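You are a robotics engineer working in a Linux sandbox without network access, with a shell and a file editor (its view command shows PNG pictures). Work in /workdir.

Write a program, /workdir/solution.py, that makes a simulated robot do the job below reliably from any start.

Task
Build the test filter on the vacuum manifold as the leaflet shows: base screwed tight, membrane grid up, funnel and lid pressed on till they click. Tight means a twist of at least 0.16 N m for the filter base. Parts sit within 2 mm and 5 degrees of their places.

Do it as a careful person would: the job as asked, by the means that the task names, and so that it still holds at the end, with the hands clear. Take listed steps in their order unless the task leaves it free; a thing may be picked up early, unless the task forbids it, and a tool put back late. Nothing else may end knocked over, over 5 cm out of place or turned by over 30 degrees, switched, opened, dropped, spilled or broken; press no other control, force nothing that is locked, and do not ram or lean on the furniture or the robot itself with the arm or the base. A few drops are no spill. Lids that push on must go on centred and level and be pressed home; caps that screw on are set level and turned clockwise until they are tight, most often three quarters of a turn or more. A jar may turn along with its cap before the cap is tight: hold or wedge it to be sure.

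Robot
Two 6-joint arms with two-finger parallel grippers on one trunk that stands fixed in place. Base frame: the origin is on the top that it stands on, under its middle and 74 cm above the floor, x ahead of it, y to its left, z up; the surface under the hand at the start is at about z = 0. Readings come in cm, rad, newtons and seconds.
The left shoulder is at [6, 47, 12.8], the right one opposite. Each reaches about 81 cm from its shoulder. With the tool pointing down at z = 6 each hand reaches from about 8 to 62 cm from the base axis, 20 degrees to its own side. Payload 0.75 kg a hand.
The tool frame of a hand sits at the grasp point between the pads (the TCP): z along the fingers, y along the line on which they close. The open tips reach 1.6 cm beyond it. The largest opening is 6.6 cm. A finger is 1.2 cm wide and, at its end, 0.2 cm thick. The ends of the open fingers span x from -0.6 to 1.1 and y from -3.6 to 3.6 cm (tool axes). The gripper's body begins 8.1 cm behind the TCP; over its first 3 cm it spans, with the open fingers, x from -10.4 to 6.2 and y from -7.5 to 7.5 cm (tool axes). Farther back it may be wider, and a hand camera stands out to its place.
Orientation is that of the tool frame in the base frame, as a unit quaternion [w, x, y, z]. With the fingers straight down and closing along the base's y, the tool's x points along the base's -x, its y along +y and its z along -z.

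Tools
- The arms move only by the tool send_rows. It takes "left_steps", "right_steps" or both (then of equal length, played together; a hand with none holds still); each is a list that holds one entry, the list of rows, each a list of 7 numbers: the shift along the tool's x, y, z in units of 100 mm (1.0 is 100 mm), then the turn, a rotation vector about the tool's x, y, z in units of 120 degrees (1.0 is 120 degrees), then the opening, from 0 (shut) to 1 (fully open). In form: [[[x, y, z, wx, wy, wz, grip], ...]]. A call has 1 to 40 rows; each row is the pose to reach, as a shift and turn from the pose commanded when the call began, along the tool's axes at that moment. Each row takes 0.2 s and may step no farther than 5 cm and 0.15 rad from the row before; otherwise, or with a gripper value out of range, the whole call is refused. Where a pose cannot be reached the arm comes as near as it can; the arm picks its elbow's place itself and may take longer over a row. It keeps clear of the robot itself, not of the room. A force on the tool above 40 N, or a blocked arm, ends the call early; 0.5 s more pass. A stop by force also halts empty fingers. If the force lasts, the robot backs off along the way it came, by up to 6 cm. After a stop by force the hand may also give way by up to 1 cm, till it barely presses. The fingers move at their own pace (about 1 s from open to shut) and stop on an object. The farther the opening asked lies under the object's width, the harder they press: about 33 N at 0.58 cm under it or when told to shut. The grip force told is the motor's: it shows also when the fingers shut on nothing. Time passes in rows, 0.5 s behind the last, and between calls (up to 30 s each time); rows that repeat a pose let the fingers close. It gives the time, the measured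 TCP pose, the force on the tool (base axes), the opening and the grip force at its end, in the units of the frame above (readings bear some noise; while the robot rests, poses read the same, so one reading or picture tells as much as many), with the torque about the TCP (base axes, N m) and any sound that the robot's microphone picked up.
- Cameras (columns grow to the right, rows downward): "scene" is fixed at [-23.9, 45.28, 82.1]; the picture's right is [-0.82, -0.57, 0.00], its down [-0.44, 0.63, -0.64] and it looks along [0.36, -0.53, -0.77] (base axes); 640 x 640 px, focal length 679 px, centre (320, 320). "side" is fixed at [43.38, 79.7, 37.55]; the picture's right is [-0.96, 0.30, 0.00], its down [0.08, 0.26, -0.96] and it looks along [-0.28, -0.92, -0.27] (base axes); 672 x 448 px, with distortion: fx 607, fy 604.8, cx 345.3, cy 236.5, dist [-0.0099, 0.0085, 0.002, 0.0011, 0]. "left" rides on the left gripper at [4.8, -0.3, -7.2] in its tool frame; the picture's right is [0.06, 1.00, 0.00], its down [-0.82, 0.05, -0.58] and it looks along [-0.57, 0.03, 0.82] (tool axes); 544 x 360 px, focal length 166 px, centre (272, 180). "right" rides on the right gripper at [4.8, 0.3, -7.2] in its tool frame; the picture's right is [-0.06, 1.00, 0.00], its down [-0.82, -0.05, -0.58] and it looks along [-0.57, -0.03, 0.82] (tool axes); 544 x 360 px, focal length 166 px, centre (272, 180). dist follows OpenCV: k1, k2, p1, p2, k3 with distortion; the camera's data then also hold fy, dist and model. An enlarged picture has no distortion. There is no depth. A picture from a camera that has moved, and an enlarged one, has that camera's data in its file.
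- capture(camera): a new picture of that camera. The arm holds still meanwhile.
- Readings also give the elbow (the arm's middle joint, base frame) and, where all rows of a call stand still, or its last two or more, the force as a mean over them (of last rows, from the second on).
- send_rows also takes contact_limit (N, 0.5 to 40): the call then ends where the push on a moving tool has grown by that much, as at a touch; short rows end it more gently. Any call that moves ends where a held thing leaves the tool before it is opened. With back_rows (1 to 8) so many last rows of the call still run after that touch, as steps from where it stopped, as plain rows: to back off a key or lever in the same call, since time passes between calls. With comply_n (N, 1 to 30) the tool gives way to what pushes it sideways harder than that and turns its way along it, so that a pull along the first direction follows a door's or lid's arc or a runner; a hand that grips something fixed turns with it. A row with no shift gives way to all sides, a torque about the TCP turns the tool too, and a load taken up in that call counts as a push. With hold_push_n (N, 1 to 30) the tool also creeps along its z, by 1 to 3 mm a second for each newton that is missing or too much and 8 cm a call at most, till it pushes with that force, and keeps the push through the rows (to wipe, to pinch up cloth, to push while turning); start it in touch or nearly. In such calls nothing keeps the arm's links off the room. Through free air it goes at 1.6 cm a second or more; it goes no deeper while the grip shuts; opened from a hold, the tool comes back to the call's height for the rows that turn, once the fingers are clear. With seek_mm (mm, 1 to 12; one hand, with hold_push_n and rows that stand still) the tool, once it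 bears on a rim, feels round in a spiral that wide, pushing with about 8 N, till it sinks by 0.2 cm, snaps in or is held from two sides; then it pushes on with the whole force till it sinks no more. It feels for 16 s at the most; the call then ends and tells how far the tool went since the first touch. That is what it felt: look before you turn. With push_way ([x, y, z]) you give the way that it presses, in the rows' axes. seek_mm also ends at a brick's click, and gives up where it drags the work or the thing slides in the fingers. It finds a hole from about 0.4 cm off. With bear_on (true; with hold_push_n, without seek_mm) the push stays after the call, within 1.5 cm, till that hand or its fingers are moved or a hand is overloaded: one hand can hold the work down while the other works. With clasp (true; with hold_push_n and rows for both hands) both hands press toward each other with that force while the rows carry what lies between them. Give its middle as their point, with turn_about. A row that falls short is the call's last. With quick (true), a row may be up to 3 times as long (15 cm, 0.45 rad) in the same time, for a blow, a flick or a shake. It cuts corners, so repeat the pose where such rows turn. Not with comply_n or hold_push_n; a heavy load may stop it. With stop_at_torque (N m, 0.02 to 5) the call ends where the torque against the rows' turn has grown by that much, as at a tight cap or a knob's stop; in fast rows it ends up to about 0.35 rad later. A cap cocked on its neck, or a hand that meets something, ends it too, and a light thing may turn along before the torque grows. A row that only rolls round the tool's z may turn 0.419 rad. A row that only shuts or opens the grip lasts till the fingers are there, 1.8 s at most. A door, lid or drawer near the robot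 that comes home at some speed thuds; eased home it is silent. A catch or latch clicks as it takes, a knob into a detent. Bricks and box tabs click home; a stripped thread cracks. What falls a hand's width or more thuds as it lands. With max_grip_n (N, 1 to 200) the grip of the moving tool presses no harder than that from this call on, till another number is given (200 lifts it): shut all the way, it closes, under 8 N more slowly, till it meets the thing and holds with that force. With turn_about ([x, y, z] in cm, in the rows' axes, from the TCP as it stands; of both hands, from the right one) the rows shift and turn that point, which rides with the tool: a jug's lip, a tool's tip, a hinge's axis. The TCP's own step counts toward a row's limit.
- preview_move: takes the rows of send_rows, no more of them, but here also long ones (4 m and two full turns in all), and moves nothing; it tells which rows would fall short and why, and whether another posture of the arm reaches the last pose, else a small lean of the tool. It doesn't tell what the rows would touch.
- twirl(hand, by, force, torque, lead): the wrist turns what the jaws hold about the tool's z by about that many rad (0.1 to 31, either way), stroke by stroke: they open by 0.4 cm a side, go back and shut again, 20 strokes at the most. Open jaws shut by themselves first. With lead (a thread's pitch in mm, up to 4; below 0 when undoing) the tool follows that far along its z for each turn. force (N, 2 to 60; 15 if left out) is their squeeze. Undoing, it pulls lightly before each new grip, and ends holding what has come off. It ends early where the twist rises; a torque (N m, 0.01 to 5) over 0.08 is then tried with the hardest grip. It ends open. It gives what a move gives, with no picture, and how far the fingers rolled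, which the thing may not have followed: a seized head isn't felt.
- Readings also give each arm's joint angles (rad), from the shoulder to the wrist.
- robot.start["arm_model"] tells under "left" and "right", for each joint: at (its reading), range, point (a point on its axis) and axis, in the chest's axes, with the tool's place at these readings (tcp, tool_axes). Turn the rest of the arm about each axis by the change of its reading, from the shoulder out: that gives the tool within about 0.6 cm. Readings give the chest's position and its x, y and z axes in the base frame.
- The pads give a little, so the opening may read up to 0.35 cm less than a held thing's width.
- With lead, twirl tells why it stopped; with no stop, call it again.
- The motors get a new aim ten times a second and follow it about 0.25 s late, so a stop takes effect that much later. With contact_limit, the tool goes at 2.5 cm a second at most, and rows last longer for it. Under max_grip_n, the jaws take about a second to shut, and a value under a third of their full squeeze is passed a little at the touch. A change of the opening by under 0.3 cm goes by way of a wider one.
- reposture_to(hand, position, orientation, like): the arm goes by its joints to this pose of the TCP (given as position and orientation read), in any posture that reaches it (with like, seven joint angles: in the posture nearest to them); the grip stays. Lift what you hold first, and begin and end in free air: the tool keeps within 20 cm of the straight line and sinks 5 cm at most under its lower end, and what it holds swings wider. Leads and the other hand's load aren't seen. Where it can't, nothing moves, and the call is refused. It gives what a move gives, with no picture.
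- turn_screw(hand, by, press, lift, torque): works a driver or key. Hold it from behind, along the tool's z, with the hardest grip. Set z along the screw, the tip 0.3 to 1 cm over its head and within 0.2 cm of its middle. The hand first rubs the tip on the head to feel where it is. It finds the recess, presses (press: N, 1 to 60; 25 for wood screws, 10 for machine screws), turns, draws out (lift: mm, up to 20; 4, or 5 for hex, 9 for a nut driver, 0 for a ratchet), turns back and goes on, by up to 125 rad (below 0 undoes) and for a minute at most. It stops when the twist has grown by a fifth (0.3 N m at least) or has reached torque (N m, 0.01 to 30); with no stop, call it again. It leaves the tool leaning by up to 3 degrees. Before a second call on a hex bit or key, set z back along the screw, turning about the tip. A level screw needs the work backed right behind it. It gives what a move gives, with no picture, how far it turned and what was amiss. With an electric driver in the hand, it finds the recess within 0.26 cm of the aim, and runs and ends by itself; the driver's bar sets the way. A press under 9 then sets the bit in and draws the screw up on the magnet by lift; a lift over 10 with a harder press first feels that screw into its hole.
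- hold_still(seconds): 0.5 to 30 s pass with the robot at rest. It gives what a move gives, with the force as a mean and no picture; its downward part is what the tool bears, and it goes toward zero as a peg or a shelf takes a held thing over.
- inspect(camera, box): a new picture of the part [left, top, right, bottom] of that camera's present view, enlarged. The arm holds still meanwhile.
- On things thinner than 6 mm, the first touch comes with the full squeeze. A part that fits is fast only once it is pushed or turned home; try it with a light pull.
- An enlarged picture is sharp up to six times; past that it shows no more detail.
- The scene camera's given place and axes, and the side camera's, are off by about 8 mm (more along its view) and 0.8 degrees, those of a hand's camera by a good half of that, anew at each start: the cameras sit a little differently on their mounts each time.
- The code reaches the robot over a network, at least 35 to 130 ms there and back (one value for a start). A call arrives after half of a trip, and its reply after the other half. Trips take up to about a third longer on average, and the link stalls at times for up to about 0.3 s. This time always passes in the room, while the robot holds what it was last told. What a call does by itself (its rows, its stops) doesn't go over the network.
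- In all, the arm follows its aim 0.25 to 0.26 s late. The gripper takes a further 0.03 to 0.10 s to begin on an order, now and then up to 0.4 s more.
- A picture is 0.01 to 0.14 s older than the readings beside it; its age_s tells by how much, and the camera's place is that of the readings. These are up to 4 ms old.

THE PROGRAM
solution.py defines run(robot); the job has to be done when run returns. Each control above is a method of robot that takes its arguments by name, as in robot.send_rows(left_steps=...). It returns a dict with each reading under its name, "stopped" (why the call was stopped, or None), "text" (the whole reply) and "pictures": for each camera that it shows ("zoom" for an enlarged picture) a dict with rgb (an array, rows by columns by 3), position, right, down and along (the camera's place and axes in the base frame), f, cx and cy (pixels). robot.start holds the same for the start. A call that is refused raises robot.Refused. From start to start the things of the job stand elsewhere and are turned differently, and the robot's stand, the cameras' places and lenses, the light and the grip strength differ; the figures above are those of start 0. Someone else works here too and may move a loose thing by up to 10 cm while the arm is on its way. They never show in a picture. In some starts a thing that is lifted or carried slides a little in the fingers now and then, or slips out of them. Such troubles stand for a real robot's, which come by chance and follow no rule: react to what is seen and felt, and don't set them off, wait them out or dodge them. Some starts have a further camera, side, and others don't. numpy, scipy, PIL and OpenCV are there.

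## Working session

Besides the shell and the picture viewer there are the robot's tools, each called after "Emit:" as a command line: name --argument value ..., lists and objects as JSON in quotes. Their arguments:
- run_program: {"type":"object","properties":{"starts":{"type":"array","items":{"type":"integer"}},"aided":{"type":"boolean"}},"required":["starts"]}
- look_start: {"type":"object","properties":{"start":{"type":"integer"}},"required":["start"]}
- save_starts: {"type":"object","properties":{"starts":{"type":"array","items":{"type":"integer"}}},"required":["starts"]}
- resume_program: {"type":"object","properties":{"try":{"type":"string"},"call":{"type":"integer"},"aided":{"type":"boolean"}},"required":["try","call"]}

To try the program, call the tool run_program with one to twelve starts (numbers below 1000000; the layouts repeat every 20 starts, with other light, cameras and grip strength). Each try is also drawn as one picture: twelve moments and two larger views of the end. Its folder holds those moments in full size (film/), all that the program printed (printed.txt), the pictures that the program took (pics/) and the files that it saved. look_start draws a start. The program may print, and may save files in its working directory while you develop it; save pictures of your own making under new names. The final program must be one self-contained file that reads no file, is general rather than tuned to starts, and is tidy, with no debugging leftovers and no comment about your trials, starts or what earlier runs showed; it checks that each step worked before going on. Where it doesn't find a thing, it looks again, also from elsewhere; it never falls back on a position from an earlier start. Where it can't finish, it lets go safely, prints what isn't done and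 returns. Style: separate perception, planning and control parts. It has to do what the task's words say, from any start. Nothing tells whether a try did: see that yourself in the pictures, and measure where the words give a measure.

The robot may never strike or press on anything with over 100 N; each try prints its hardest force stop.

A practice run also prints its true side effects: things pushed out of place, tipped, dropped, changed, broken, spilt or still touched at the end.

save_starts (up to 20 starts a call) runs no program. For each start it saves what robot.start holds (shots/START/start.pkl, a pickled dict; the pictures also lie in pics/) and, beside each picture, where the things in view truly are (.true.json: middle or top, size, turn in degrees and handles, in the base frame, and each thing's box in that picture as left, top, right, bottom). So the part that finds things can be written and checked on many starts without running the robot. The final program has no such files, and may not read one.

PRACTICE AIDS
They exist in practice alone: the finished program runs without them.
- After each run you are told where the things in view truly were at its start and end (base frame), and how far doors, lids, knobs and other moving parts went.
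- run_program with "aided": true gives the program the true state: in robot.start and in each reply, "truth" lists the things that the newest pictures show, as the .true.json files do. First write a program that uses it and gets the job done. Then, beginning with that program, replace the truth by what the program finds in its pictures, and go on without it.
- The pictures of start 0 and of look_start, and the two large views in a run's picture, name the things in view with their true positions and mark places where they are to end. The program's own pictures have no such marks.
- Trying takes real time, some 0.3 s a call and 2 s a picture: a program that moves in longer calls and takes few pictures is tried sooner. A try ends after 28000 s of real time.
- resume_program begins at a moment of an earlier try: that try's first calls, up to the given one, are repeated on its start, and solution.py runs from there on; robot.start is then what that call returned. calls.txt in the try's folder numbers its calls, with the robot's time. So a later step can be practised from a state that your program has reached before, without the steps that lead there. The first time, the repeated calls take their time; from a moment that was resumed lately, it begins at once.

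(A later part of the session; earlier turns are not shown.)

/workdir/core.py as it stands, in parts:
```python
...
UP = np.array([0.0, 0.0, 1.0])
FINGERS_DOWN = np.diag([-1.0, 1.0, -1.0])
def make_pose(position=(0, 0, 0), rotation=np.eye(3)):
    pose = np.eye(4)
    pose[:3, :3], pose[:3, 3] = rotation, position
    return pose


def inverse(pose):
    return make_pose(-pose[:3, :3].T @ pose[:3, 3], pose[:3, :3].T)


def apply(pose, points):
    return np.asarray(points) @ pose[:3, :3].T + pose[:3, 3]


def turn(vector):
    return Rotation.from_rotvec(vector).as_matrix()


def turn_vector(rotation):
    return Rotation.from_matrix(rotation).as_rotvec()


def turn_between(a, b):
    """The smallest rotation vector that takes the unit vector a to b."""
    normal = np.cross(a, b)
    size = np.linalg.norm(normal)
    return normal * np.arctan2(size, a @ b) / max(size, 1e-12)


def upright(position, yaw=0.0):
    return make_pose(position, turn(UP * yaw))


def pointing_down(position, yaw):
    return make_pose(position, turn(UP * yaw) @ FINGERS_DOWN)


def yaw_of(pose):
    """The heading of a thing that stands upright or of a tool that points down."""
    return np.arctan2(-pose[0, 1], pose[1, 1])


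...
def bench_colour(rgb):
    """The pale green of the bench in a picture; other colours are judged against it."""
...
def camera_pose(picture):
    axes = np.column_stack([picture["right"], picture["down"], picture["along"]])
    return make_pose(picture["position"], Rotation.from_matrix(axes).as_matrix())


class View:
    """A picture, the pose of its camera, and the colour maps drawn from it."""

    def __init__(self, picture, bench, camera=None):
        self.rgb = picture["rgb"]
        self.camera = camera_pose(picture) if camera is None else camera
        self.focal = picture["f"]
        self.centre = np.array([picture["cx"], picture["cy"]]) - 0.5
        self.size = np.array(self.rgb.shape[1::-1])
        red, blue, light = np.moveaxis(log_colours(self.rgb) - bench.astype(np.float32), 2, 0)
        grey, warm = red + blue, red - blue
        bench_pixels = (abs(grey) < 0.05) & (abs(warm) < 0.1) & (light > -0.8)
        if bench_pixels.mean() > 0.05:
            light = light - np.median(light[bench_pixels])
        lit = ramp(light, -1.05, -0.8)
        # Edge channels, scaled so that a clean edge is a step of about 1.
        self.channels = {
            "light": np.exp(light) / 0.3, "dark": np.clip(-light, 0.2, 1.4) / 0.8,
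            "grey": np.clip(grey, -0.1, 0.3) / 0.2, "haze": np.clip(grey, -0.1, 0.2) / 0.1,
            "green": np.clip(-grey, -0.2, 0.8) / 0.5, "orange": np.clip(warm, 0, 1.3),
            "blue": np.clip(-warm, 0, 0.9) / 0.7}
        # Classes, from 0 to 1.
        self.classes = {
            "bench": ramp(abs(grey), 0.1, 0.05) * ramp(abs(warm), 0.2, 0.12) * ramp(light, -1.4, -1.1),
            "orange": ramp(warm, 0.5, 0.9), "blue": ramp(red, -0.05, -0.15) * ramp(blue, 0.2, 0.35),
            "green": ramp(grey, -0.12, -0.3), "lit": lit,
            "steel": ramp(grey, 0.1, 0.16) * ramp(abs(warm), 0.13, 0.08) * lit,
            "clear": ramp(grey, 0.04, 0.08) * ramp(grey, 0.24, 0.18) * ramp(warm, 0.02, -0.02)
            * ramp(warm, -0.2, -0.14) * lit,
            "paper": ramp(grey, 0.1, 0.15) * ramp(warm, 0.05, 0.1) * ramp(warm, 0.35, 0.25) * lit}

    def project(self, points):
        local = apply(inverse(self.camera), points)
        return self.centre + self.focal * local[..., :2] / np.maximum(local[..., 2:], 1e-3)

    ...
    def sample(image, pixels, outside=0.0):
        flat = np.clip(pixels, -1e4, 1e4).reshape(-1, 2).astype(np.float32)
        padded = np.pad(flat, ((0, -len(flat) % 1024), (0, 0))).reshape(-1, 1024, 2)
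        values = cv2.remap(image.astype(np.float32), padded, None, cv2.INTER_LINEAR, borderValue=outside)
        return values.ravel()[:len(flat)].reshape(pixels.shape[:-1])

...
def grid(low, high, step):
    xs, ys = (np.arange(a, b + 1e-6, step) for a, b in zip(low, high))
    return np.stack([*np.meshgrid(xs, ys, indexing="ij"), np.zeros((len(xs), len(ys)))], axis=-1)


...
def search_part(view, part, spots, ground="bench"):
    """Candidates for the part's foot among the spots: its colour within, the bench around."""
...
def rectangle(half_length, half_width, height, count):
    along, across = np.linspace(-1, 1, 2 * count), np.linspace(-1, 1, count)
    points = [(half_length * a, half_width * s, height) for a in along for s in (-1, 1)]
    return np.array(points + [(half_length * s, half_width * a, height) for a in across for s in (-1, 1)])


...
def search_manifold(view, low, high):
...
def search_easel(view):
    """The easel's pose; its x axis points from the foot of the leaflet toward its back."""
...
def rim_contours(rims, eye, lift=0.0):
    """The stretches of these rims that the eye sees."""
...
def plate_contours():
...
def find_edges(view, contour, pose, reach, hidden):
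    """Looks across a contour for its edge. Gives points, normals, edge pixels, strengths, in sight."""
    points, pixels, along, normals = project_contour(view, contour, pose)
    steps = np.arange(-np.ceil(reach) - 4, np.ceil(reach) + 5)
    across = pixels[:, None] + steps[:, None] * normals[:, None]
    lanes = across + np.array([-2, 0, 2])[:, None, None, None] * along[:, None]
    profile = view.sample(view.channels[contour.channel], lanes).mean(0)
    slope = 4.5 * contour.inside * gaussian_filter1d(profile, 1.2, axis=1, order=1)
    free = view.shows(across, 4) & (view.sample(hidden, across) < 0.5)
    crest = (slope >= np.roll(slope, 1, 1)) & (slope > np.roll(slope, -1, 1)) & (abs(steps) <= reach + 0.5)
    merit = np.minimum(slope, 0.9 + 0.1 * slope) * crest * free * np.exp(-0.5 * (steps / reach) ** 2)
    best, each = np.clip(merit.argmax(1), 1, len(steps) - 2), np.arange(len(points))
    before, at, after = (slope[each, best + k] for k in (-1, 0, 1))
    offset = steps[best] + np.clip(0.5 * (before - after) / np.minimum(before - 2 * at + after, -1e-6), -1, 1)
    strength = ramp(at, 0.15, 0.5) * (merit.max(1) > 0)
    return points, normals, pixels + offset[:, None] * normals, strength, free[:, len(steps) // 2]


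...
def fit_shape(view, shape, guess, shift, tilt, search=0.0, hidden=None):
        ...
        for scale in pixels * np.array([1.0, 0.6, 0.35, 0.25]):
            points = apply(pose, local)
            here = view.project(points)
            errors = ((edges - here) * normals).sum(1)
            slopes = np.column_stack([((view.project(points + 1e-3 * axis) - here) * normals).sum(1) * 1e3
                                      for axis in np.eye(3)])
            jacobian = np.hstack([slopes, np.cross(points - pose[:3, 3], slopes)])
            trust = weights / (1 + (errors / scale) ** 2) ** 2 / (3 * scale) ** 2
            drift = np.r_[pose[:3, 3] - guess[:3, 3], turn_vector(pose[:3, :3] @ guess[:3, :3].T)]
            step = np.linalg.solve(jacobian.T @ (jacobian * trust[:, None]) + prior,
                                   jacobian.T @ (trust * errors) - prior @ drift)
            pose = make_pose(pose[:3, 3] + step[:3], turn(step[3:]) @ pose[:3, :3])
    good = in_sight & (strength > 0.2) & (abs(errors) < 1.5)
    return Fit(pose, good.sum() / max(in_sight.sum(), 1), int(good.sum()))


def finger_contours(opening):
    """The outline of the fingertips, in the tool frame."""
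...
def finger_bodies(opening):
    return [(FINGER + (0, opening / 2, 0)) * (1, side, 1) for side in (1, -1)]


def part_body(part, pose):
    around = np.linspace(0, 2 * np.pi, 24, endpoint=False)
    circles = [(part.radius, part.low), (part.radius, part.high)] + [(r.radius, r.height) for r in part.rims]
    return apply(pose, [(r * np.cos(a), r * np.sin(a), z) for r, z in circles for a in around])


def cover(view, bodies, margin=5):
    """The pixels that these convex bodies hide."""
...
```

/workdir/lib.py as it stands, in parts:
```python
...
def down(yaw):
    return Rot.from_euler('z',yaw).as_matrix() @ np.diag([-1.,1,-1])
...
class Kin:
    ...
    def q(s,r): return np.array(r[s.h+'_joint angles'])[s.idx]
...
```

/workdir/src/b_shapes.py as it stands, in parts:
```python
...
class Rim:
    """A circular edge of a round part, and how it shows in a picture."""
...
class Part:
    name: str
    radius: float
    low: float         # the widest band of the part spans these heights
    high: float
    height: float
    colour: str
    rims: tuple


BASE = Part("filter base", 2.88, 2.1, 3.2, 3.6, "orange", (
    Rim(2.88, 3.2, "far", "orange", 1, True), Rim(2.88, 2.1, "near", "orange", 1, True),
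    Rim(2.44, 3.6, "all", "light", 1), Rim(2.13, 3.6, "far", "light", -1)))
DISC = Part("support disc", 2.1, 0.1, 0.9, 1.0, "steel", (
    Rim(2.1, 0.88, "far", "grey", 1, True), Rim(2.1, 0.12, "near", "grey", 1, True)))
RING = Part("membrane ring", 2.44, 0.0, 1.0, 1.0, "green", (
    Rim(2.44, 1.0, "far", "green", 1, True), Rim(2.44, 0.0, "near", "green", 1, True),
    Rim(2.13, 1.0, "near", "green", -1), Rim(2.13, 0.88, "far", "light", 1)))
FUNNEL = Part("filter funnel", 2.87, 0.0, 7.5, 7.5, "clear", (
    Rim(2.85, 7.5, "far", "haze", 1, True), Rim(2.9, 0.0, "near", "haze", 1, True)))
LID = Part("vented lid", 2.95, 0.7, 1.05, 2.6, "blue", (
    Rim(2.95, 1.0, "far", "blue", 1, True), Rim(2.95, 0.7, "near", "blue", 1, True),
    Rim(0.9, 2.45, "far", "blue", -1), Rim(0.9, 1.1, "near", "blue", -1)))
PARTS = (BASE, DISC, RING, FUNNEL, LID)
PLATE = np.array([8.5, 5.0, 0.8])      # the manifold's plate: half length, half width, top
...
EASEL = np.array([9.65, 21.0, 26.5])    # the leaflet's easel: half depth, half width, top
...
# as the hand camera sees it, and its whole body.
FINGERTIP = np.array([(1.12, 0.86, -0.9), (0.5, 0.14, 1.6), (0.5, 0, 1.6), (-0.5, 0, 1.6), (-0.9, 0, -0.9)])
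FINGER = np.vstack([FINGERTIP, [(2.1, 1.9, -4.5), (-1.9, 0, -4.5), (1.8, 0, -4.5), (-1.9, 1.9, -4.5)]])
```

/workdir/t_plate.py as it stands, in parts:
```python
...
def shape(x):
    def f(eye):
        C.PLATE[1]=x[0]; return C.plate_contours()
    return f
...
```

```bash
cd /workdir
python3 - <<'EOF'
import re
s=open('src/b_shapes.py').read()
s=s.replace("FINGERTIP = np.array([(1.12, 0.86, -0.9), (0.5, 0.14, 1.6), (0.5, 0, 1.6), (-0.5, 0, 1.6), (-0.9, 0, -0.9)])","FINGERTIP = np.array([(1.49, 0.86, -0.9), (0.87, 0.14, 1.6), (0.87, 0, 1.6), (-0.13, 0, 1.6), (-0.53, 0, -0.9)])")
s=s.replace("[(2.1, 1.9, -4.5), (-1.9, 0, -4.5), (1.8, 0, -4.5), (-1.9, 1.9, -4.5)]","[(2.5, 1.9, -4.5), (-1.5, 0, -4.5), (2.2, 0, -4.5), (-1.5, 1.9, -4.5)]")
s=s.replace("    rims: tuple\n","    rims: tuple\n    grip_width: float\n    grip_height: float  # of the TCP above the part's foot\n    seat: float        # of its foot above the bench, once it is in place\n")
s=s.replace('Rim(2.13, 3.6, "far", "light", -1)))','Rim(2.13, 3.6, "far", "light", -1)), 5.8, 2.65, 7.8)')
s=s.replace('Rim(2.1, 0.12, "near", "grey", 1, True)))','Rim(2.1, 0.12, "near", "grey", 1, True)), 4.2, 1.95, 11.05)')
s=s.replace('Rim(2.13, 0.88, "far", "light", 1)))','Rim(2.13, 0.88, "far", "light", 1)), 4.9, 1.85, 11.4)')
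s=s.replace('Rim(2.9, 0.0, "near", "haze", 1, True)))','Rim(2.9, 0.0, "near", "haze", 1, True)), 5.7, 6.5, 11.0)')
s=s.replace('Rim(0.9, 1.1, "near", "blue", -1)))','Rim(0.9, 1.1, "near", "blue", -1)), 1.8, 2.9, 17.8)')
s+='''OPENING = 6.6

'''
open('src/b_shapes.py','w').write(s)
s=open('src/c_view.py').read()
s=s.replace('"green": np.clip(-grey, -0.2, 0.8) / 0.5,','"green": np.clip(-red, -0.1, 0.45) / 0.3,')
open('src/c_view.py','w').write(s)
EOF
cat > src/e_plan.py <<'EOF'
# ======================================================================================
# Planning: clear grasps and routes
# ======================================================================================

SHOULDERS = {"left": np.array([6.0, 47.0, 0.0]), "right": np.array([6.0, -47.0, 0.0])}


@dataclass
class Block:
    """An obstacle on the bench: an upright box with rounded corners, or with no sides a cylinder."""
    pose: np.ndarray
    radius: float
    top: float
    half: tuple = (0.0, 0.0)

    def distance(self, points):
        flat = apply(inverse(self.pose), points)[..., :2]
        side = np.linalg.norm(np.maximum(abs(flat) - self.half, 0), axis=-1) - self.radius
        above = points[..., 2] - self.top
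        return np.hypot(np.maximum(side, 0), np.maximum(above, 0)) + np.minimum(np.maximum(side, above), 0)


def robot_blocks():
    pole = [Block(upright((x, 0, 0)), radius, top)
            for x, radius, top in ((0, 4.6, 4.5), (0, 3.3, 9), (-2, 2, 16), (-5, 2, 26), (-8, 2, 60))]
    return pole + [Block(upright(foot), 9.0, 2.0) for foot in SHOULDERS.values()]


def manifold_blocks(pose, top):
    level = upright(pose[:3, 3] * (1, 1, 0), yaw_of(pose))
    return [Block(level, 0, PLATE[2], PLATE[:2]), Block(level, 1.7, 5.8, (8.5, 0)), Block(level, 3.0, top)]


def easel_blocks(pose):
    depth, width, top = EASEL
    steps = [Block(pose @ upright((depth * rise, 0, 0)), 0, top * (rise + 1 / 16), (depth * (1 - rise), width))
             for rise in np.arange(8) / 8]
    return steps + [Block(pose @ upright((depth + 15, 0, 0)), 0, 100, (10, 60))]


def gripper_points(opening):
    """Points on the outside of the gripper, in the tool frame."""
    fingers = [(0.4 + x * (0.6 + 0.2 * back), side * (opening / 2 + 0.2 + 0.3 * back), 1.6 - back)
               for back in (0, 2, 4, 6, 8) for x in (-1, 1) for side in (-1, 1)]
    rail = [(x, y, z) for x in (-3, 3) for y in np.linspace(-7.5, 7.5, 7) for z in (-8.1, -12)]
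    cameras = [(x, y, z) for x, z in ((4, -6.5), (6.2, -6.5), (6.2, -11), (-6, -9), (-10.4, -10), (-14, -12), (-14, -17))
               for y in (-2.5, 0, 2.5)]
    return np.array(fingers + rail + cameras)


def clearance(blocks, poses, points):
    """The least distance from the blocks that these points of the tool have at any of the poses."""
    cloud = np.vstack([apply(pose, points) for pose in poses])
    return min(block.distance(cloud).min() for block in blocks)


def raised(pose, height):
    return make_pose(pose[:3, 3] + UP * height, pose[:3, :3])


def blend(start, end, share):
    rotation = turn(share * turn_vector(end[:3, :3] @ start[:3, :3].T)) @ start[:3, :3]
    return make_pose(start[:3, 3] + share * (end[:3, 3] - start[:3, 3]), rotation)


def fill_in(poses, stride, swing=0.12):
    """The poses along straight legs through these, at most a stride and a swing apart."""
    path = []
    for start, end in zip(poses, poses[1:]):
        leg = inverse(start) @ end
        count = int(max(np.linalg.norm(leg[:3, 3]) / stride, np.linalg.norm(turn_vector(leg[:3, :3])) / swing)) + 1
        path += [blend(start, end, (k + 1) / count) for k in range(count)]
    return path


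def bearing(hand, position):
    """The heading from the arm's foot to a place."""
    return np.arctan2(*(position - SHOULDERS[hand])[1::-1])


def wrist_roll(hand, pose):
    return (yaw_of(pose) - bearing(hand, pose[:3, 3]) + np.pi) % (2 * np.pi) - np.pi


def grasp_pose(part, pose, yaw, lean):
    """The tool pose that grips a part, with a heading and a lean about the line of closing."""
    level = make_pose(pose[:3, 3], turn(turn_between(UP, pose[:3, 2])))
    tips = level @ pointing_down(UP * (part.grip_height - 1.6 + 0.5 * abs(lean)), yaw)
    return tips @ make_pose(rotation=turn((0, lean, 0))) @ make_pose((0, 0, -1.6))


def grasp_choices(hand, part, spot, blocks):
    """Headings and leans to grip a part with, the best first: clear of all else, and upright."""
    points, ahead, choices = gripper_points(OPENING), bearing(hand, spot), []
    for roll in np.radians(np.arange(-150, 151, 15)):
        for lean in np.radians([0, 10, -10, 20, -20]):
            pose = grasp_pose(part, upright(spot), ahead + roll, lean)
            room = clearance(blocks, [pose, raised(pose, 4), raised(pose, 8)], points)
            if room > 0.3:
                cost = 3 / min(room, 5.0) + 12 * abs(lean) + 0.3 * abs(roll + ahead / 2)
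                choices.append((cost, ahead + roll, lean))
    return [choice[1:] for choice in sorted(choices)]


def route_choices(hand, start, goal, blocks, points):
    """Clear routes, the shortest first: up, across, if need be by way of a corner, and down."""
    routes, low = [], max(start[2, 3], goal[2, 3])
    middle = (start[:3, 3] + goal[:3, 3]) / 2
    corners = [middle] + [np.array([x, y, 0]) for x in (15, 24) for y in (start[1, 3], middle[1], goal[1, 3])]
    roll = (wrist_roll(hand, start) + wrist_roll(hand, goal)) / 2
    needed = min(2.0, clearance(blocks, [start, goal], points) - 0.3)
    for height in low + np.array([0, 3, 6, 10, 15]):
        for corner in corners:
            between = pointing_down((*corner[:2], height), bearing(hand, corner) + roll)
            route = [start, raised(start, height - start[2, 3]), between, raised(goal, height - goal[2, 3]), goal]
            if clearance(blocks, fill_in(route, 2.0, 0.25), points) > needed:
                routes.append((np.linalg.norm(np.diff([p[:3, 3] for p in route], axis=0), axis=1).sum(), route))
    return [route for _, route in sorted(routes, key=lambda entry: entry[0])]


EOF
cat > src/f_arm.py <<'EOF'
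# ======================================================================================
# Control: one arm and its camera
# ======================================================================================

JOINTS = [0, 1, 3, 4, 5, 6]                                     # those of the model that move
SLACK = np.array([4.0, 26.0, 6.0, 6.0, 5.0, 5.0]) * 1e-3        # lost to friction when one reverses


class Arm:
    def __init__(self, robot, hand):
        self.robot, self.hand, self.opening = robot, hand, 1.0
        self.note(robot.start)
        picture = robot.start["pictures"][hand]
        self.mount = inverse(self.pose) @ camera_pose(picture)
        self.camera = self.mount                                # in the frame of the fingers, once measured
        self.bench = bench_colour(picture["rgb"])
        self.wide = View(picture, self.bench, np.eye(4))
        self.heading = np.zeros(6)                              # which way each joint was last driven

    def note(self, reply):
        w, *xyz = reply[f"{self.hand}_orientation"]
        self.pose = make_pose(reply[f"{self.hand}_position"], Rotation.from_quat([*xyz, w]).as_matrix())
        self.width = reply[f"{self.hand}_width"]
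        self.angles = np.array(reply[f"{self.hand}_joint angles"])
        return reply

    def jacobian(self):
        model, rotation, shift, joints = self.robot.start["arm_model"][self.hand], np.eye(3), np.zeros(3), []
        for j in JOINTS:
            axis, point = np.array(model["axis"][j]), np.array(model["point"][j])
            joints.append((rotation @ axis, rotation @ point + shift))
            step = turn(axis * (self.angles[j] - model["at"][j]))
            rotation, shift = rotation @ step, shift + rotation @ (point - step @ point)
        tcp = rotation @ model["tcp"] + shift
        return np.array([np.r_[np.cross(axis, tcp - point), axis] for axis, point in joints]).T

    def steps(self, path, origin):
        legs = [inverse(origin) @ pose for pose in path]
        rows = [[*leg[:3, 3] / 10, *turn_vector(leg[:3, :3]) / (2 * np.pi / 3), self.opening] for leg in legs]
        return {f"{self.hand}_steps": [np.array(rows).tolist()]}

    def reaches(self, route):
        path = fill_in(route, 8.0, 0.5)
        return "fall short" not in self.robot.preview_move(**self.steps(path[-40:], self.pose))["text"]

    def follow(self, route, stride=3.0, **options):
        """Moves along straight legs through these poses; gives the last reply."""
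        path = [self.pose] + fill_in([self.pose] + route, stride)
        for first in range(0, len(path) - 1, 40):
            reply = self.note(self.robot.send_rows(**self.steps(path[first + 1:first + 41], path[first]), **options))
            if reply["stopped"]:
                break
        self.heading = np.sign(np.linalg.solve(self.jacobian(), offset(*path[-2:])))
        return reply

    def stay(self, rows=1, **options):
        return self.note(self.robot.send_rows(**self.steps([self.pose] * rows, self.pose), **options))

    def settle(self, goal, across=0.05, along=0.1, tilt=0.015, tries=12):
        """Creeps to a pose in free air till the readings agree with it, against the joints' friction."""
        for _ in range(tries):
            error = offset(self.pose, goal)
            if np.hypot(*error[:2]) < across and abs(error[2]) < along and np.linalg.norm(error[3:]) < tilt:
                return True
            jacobian = self.jacobian()
            weighted = jacobian.T / np.array([across, across, along, tilt, tilt, tilt]) ** 2
            turns = np.linalg.solve(weighted @ jacobian + np.diag((SLACK / 8e-5) ** 2), weighted @ error)
            heading = np.where(abs(turns) > 0.2 * SLACK, np.sign(turns), self.heading)
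            push = jacobian @ (turns + SLACK * (heading - self.heading) / 2)
            self.follow([make_pose(self.pose[:3, 3] + push[:3], turn(push[3:]) @ self.pose[:3, :3])], 1.0)
            self.heading = heading
        return False

    def grip(self, width, force=200):
        self.opening = float(np.clip(width / OPENING, 0, 1))
        return self.stay(4, max_grip_n=force)

    def look(self, points=None):
        """A view in the base frame as this arm reads it, enlarged about the points if any are given."""
        if points is None:
            picture = self.robot.capture(camera=self.hand)["pictures"][self.hand]
        else:
            pixels = self.wide.project(apply(inverse(self.pose @ self.camera), points))
            picture = self.robot.inspect(camera=self.hand, box=zoom_box(pixels, self.wide.size))["pictures"]["zoom"]
        self.pose = camera_pose(picture) @ inverse(self.mount)
        return View(picture, self.bench, self.pose @ self.camera)

    def fingers(self):
        return [apply(self.pose, body) for body in finger_bodies(self.width)]


EOF
cat >> src/a_base.py <<'EOF'
EOF
python3 - <<'EOF'
s=open('/workdir/src/a_base.py').read()
s=s.replace('''def upright(''','''def offset(start, end):
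    """The shift and the rotation vector from one pose to another."""
    return np.r_[end[:3, 3] - start[:3, 3], turn_vector(end[:3, :3] @ start[:3, :3].T)]


def upright(''')
open('/workdir/src/a_base.py','w').write(s)
s=open('/workdir/src/c_view.py').read()
s=s.replace('''class View:''','''def zoom_box(pixels, size):
    """The smallest box of the picture's own shape that holds these pixels."""
    low, high = np.clip([pixels.min(0), pixels.max(0)], 0, size)
    half = size * max(*((high - low) / size), 1 / 6) / 2
    middle = np.clip((low + high) / 2, half, size - half)
    return [int(round(edge)) for edge in (*(middle - half), *(middle + half))]


class View:''')
open('/workdir/src/c_view.py','w').write(s)
s=open('/workdir/src/d_fit.py').read()
s=s.replace("drift = np.r_[pose[:3, 3] - guess[:3, 3], turn_vector(pose[:3, :3] @ guess[:3, :3].T)]\n            step","step").replace("prior @ drift","prior @ offset(guess, pose)").replace("    offset = steps[best]","    found = steps[best]").replace("offset[:, None] * normals","found[:, None] * normals")
s+="\n"
open('/workdir/src/d_fit.py','w').write(s)
EOF
cat > dev.py <<'EOF'
"""dev-only hooks: logs every call and saves every fit with an overlay"""
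import pickle, cv2, numpy as np, os, sys
np.set_printoptions(precision=2, suppress=True, linewidth=170)
OUT=open('log.txt','a'); N=[0]; CALL=[0]; TRUTH={}
def pr(*a): print(f'[{CALL[0]}]',*a,file=OUT,flush=True)
class Spy:
    def __init__(s,r): s._r=r; s.start=r.start; s.Refused=r.Refused; s._t(r.start)
    def _t(s,r):
        for t in r.get('truth') or []: TRUTH[t['name'].split()[-1]]=t
    def __getattr__(s,n):
        def f(**k):
            r=getattr(s._r,n)(**k); CALL[0]+=1; s._t(r)
            ex=[l for l in r['text'].split('\n') if not l.startswith(('time','left_','right_','chest','left joints','right joints','every row'))]
            o={a:b for a,b in k.items() if 'steps' not in a}
            if n not in('inspect','capture') and (ex or r['stopped'] or (o and n!='preview_move')):
                h='left' if 'left_steps' in k or k.get('hand')=='left' else 'right'
                pr(n,o,'|',r['stopped'],[e[:260] for e in ex],*[r.get(f'{h}_{x}','') for x in('position','ft_force','ft_torque','width','grip_force')])
            return r
        return f
def hook(G):
    fit=G['fit_shape']
    def fit_shape(view,shape,guess,shift,tilt,search=0.0,hidden=None,**k):
        F=fit(view,shape,guess,shift,tilt,search,hidden,**k); N[0]+=1; tag=sys._getframe(1).f_code.co_name
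        name=f'f{N[0]:03d}_{tag}'; img=cv2.resize(view.rgb[:,:,::-1],None,fx=2,fy=2,interpolation=cv2.INTER_CUBIC)
        cs=shape(G['apply'](G['inverse'](F.pose),view.camera[:3,3]))
        for c in cs:
            U=view.project(G['apply'](F.pose,c.points)); H=view.sample(hidden,U) if hidden is not None else 0*U[:,0]
            for u,h in zip(U,H):
                if np.all(abs(u)<1e4): cv2.circle(img,tuple(int(x) for x in np.round(((u+0.5)*2-0.5)*16)),20,(255,255,0) if h>.5 else (0,0,255),-1,cv2.LINE_AA,4)
        cv2.putText(img,f'{F.support:.2f} {F.count}',(5,60),0,1,(0,255,255),2); cv2.imwrite(name+'.jpg',img)
        pickle.dump(dict(pic=view.picture,bench=view.bench,camera=view.camera,guess=guess,pose=F.pose,hidden=None if hidden is None else np.packbits(hidden>.5),args=(shift,tilt,search),truth=dict(TRUTH),call=CALL[0]),open(name+'.pk','wb'))
        pr(name,f'sup {F.support:.2f} n {F.count}','pos',F.pose[:3,3],'d',F.pose[:3,3]-guess[:3,3],'tilt',np.degrees(G['turn_between'](G['UP'],F.pose[:3,2]))[:2])
        return F
    G['fit_shape']=fit_shape
    init=G['View'].__init__
    def vinit(s,picture,bench,camera=None): init(s,picture,bench,camera); s.picture=picture; s.bench=bench
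    G['View'].__init__=vinit
    settle=G['Arm'].settle
    def st(s,goal,*a,**k):
        c=CALL[0]; ok=settle(s,goal,*a,**k); e=G['offset'](goal,s.pose); pr('settle',a,k,ok,CALL[0]-c,'err mm',e[:3]*10,'deg %.1f'%np.degrees(np.linalg.norm(e[3:]))); return ok
    G['Arm'].settle=st
EOF
cat > exp1.py <<'EOF'
import sys; sys.path.insert(0,'/workdir')
import dev; from dev import pr,TRUTH
dev.hook(globals())
def travel(arm,goal,blocks,held=None):
    pts=gripper_points(arm.width)
    if held is not None: pts=np.vstack([pts,held])
    for route in route_choices(arm.hand,arm.pose,goal,blocks,pts)[:12]:
        if arm.reaches(route): arm.follow(route[1:]); return True
    pr('no route'); return False
def fit_part(arm,part,guess,shift,tilt,search):
    v=arm.look(apply(guess,part_body(part,np.eye(4))*[1.25,1.25,1]+0)+0 if search<1 else np.vstack([part_body(part,guess)+d for d in([1.8,1.8,0],[-1.8,-1.8,0])]))
    return fit_shape(v,lambda eye:rim_contours(part.rims,eye),guess,shift,tilt,search,cover(v,arm.fingers()))
def fit_plate(arm,guess,held,search):
    v=arm.look(apply(guess,np.vstack([rectangle(10.5,6.5,0,2),[[0,0,13]]])))
    return fit_shape(v,lambda eye:plate_contours(),guess,2,0.1,search,cover(v,arm.fingers()+held))
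def run(robot):
    robot=dev.Spy(robot); arms={h:Arm(robot,h) for h in SHOULDERS}
    park={h:pointing_down((24,s*42,30),0) for h,s in(('left',1),('right',-1))}
    for h,a in arms.items():
        a.follow([make_pose(a.pose[:3,3]+[-4,0,6],a.pose[:3,:3]),park[h]]); a.bench=bench_colour(a.look().rgb)
        v=a.look(apply(a.pose,[(x,y,z) for x in(-1,2) for y in(-5,5) for z in(-1,2.5)]))
        F=fit_shape(v,lambda eye:finger_contours(a.width),a.pose,0.5,0.008,1.5); a.camera=inverse(F.pose)@v.camera
    p=robot.capture(camera='scene')['pictures']['scene']; v=View(p,bench_colour(p['rgb']))
    _,M=search_manifold(v,(6,-25),(36,25)); _,E=search_easel(v)
    off=np.array(TRUTH['base']['centre'])-search_part(v,BASE,grid((-6,-48),(44,48),0.4))[0][1]; off[2]=0; M[:3,3]+=off; E[:3,3]+=off
    Ms={}
    for h,a in arms.items():
        travel(a,pointing_down(M[:3,3]*[1,1,0]+[2,0,20],0),robot_blocks()+easel_blocks(E)); Ms[h]=fit_plate(a,M,[],3.5).pose; travel(a,park[h],robot_blocks())
    top=9
    for k,part in enumerate(PARTS):
        n=part.name.split()[-1]; pr('=====',n)
        loose=[Block(upright(np.array(TRUTH[q.name.split()[-1]]['centre'])*[1,1,0]),q.radius,q.height) for q in PARTS[k+1:]]
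        blocks=robot_blocks()+easel_blocks(E)+manifold_blocks(M,top)+loose
        for attempt in range(2):
            spot=np.array(TRUTH[n]['centre'])*[1,1,0]; h='left' if spot[1]>0 else 'right'; a=arms[h]
            a.grip(min(6.6,part.grip_width+2.4))
            for yaw,lean in grasp_choices(h,part,spot,blocks):
                g=grasp_pose(part,upright(spot),yaw,lean); hov=raised(g,part.height+5)
                rs=route_choices(h,a.pose,hov,blocks,gripper_points(6.6))[:3]
                rs=next((r for r in rs if a.reaches(r+[raised(g,-0.3)])),None)
                if rs: break
            pr('grasp',h,np.degrees([yaw,lean])); a.follow(rs[1:]); a.look()
            if np.linalg.norm(np.array(TRUTH[n]['centre'])[:2]-spot[:2])<1: break
        P=fit_part(a,part,upright(spot),1.5,0.06,2.5).pose
        clear=part.height+0.6-(part.grip_height-1.6)
        for lift in (clear+0.5,clear,0):
            g=raised(grasp_pose(part,P,yaw,lean),lift); a.follow([raised(g,0.3)],1.0); a.settle(g,0.08,0.12)
            P=fit_part(a,part,P,0.5,0.03,0.5).pose; pr('in tool',(inverse(a.pose)@P)[:3,3])
        a.grip(0,200); held=inverse(a.pose)@P
        a.follow([raised(a.pose,4)],1.0); held=inverse(a.pose)@fit_part(a,part,a.pose@held,0.3,0.03,0.5).pose; pr('held',held[:3,3],np.degrees(turn_between(-UP,held[:3,2])))
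        def goal(M,up):
            axis=M[:3,2]; R=turn(turn_between((FINGERS_DOWN@held[:3,:3])[:,2],axis))@FINGERS_DOWN
            return make_pose(M[:3,3]+axis*(part.seat+up)-R@held[:3,3],R)
        depth={'base':1.15,'disc':0.35,'ring':0.7,'funnel':1.4,'lid':0.7}[n]
        travel(a,goal(Ms[h],depth+3),blocks,part_body(part,held)); S=Ms[h]
        for up in (2,0.6,0.3):
            a.settle(goal(S,depth+up),0.05,0.1); S=fit_plate(a,S,[part_body(part,a.pose@held)],0.6).pose
            H=inverse(a.pose)@fit_part(a,part,a.pose@held,0.3,0.03,0.5).pose; pr('held',H[:3,3],'part in seat',(inverse(S)@a.pose@held)[:3,3],'truth',TRUTH[n])
        pr('HOVER'); 
        if n=='base':
            a.stay(5,hold_push_n=5); fit_part(a,part,a.pose@held,0.3,0.03,0.5); pr(TRUTH[n])
            a.note(robot.twirl(hand=h,by=12.0,force=15,torque=0.25,lead=2.0)); a.opening=1.0
        elif n in('disc','ring'):
            a.stay(5,hold_push_n=3,seek_mm=2)
        else:
            a.stay(5,hold_push_n=20,seek_mm=3)
        fit_part(a,part,a.pose@held,0.3,0.03,0.5); pr(TRUTH[n])
        a.grip(min(6.6,part.grip_width+1)); a.follow([raised(a.pose,4)],1.0); top=part.seat+part.height
        S=fit_plate(a,S,[],0.6).pose; F=fit_part(a,part,S@upright((0,0,part.seat)),0.5,0.05,0.5); pr('placed',(inverse(S)@F.pose)[:3,3],TRUTH[n])
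        travel(a,park[h],robot_blocks()+manifold_blocks(M,top))
        robot.inspect(camera='scene',box=zoom_box(v.project(M[:3,3]-off+[[0,0,4],[0,0,22]]),v.size))
EOF
cat > mk.sh <<'EOF'
#!/bin/bash
cd /workdir; cat src/[a-y]_*.py > core.py; cat core.py "$@" > solution.py; python3 -m py_compile solution.py
EOF
chmod +x mk.sh; ./mk.sh exp1.py
```

```text
(no output)
```

Emit:
run_program --starts '[0,3]' --aided true

```text
start 0: the program ran to its end; ended at 505 s after 493 calls; force stops 51, the hardest at 50 N; side effects: none; picture: runs/010_start0/film.png
truly, at the start (base frame, cm): support disc middle [31.2, 22.0, 0.5], turned 89.0 degrees; membrane ring middle [16.1, -36.8, 0.5], turned -167.0 degrees; filter base middle [28.6, -19.3, 1.8], turned 140.0 degrees; filter funnel middle [28.5, 1.0, 3.8], turned 145.0 degrees; vented lid middle [10.1, 32.0, 1.3], turned 159.0 degrees; leaflet middle [51.2, -4.2, 13.3], turned -89.0 degrees
truly, at the end (base frame, cm): support disc middle [5.6, -4.7, 0.5], turned 53.0 degrees; membrane ring middle [22.8, -16.4, 0.5], turned -132.0 degrees; filter base middle [18.0, -5.0, 9.8], turned -164.0 degrees; filter funnel middle [30.0, -4.4, 2.9], turned 26.0 degrees; vented lid middle [19.9, 38.5, 1.3], turned 108.0 degrees; leaflet middle [51.2, -4.2, 13.3], turned -89.0 degrees

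start 3: the program ran to its end; ended at 408 s after 494 calls; force stops 20, the hardest at 49 N; side effects: test membrane on the floor; picture: runs/010_start3/film.png
truly, at the start (base frame, cm): support disc middle [30.8, 11.8, 0.5], turned 0.0 degrees; membrane ring middle [12.6, -25.7, 0.5], turned 63.0 degrees; filter base middle [29.6, -10.3, 1.8], turned -116.0 degrees; filter funnel middle [9.5, 32.3, 3.8], turned 40.0 degrees; vented lid middle [0.6, 20.4, 1.3], turned -17.0 degrees; leaflet middle [48.9, -1.4, 13.3], turned -89.0 degrees
truly, at the end (base frame, cm): support disc middle [25.4, 9.2, 0.5], turned 153.0 degrees; membrane ring middle [-219.3, 41.2, -71.5], turned -7.0 degrees; filter base middle [33.1, -1.3, 1.8], turned -117.0 degrees; filter funnel middle [11.1, 2.2, 3.4], turned 117.0 degrees; vented lid middle [15.6, 2.7, 7.0], turned -15.0 degrees; leaflet middle [48.9, -1.4, 13.3], turned -89.0 degrees
```

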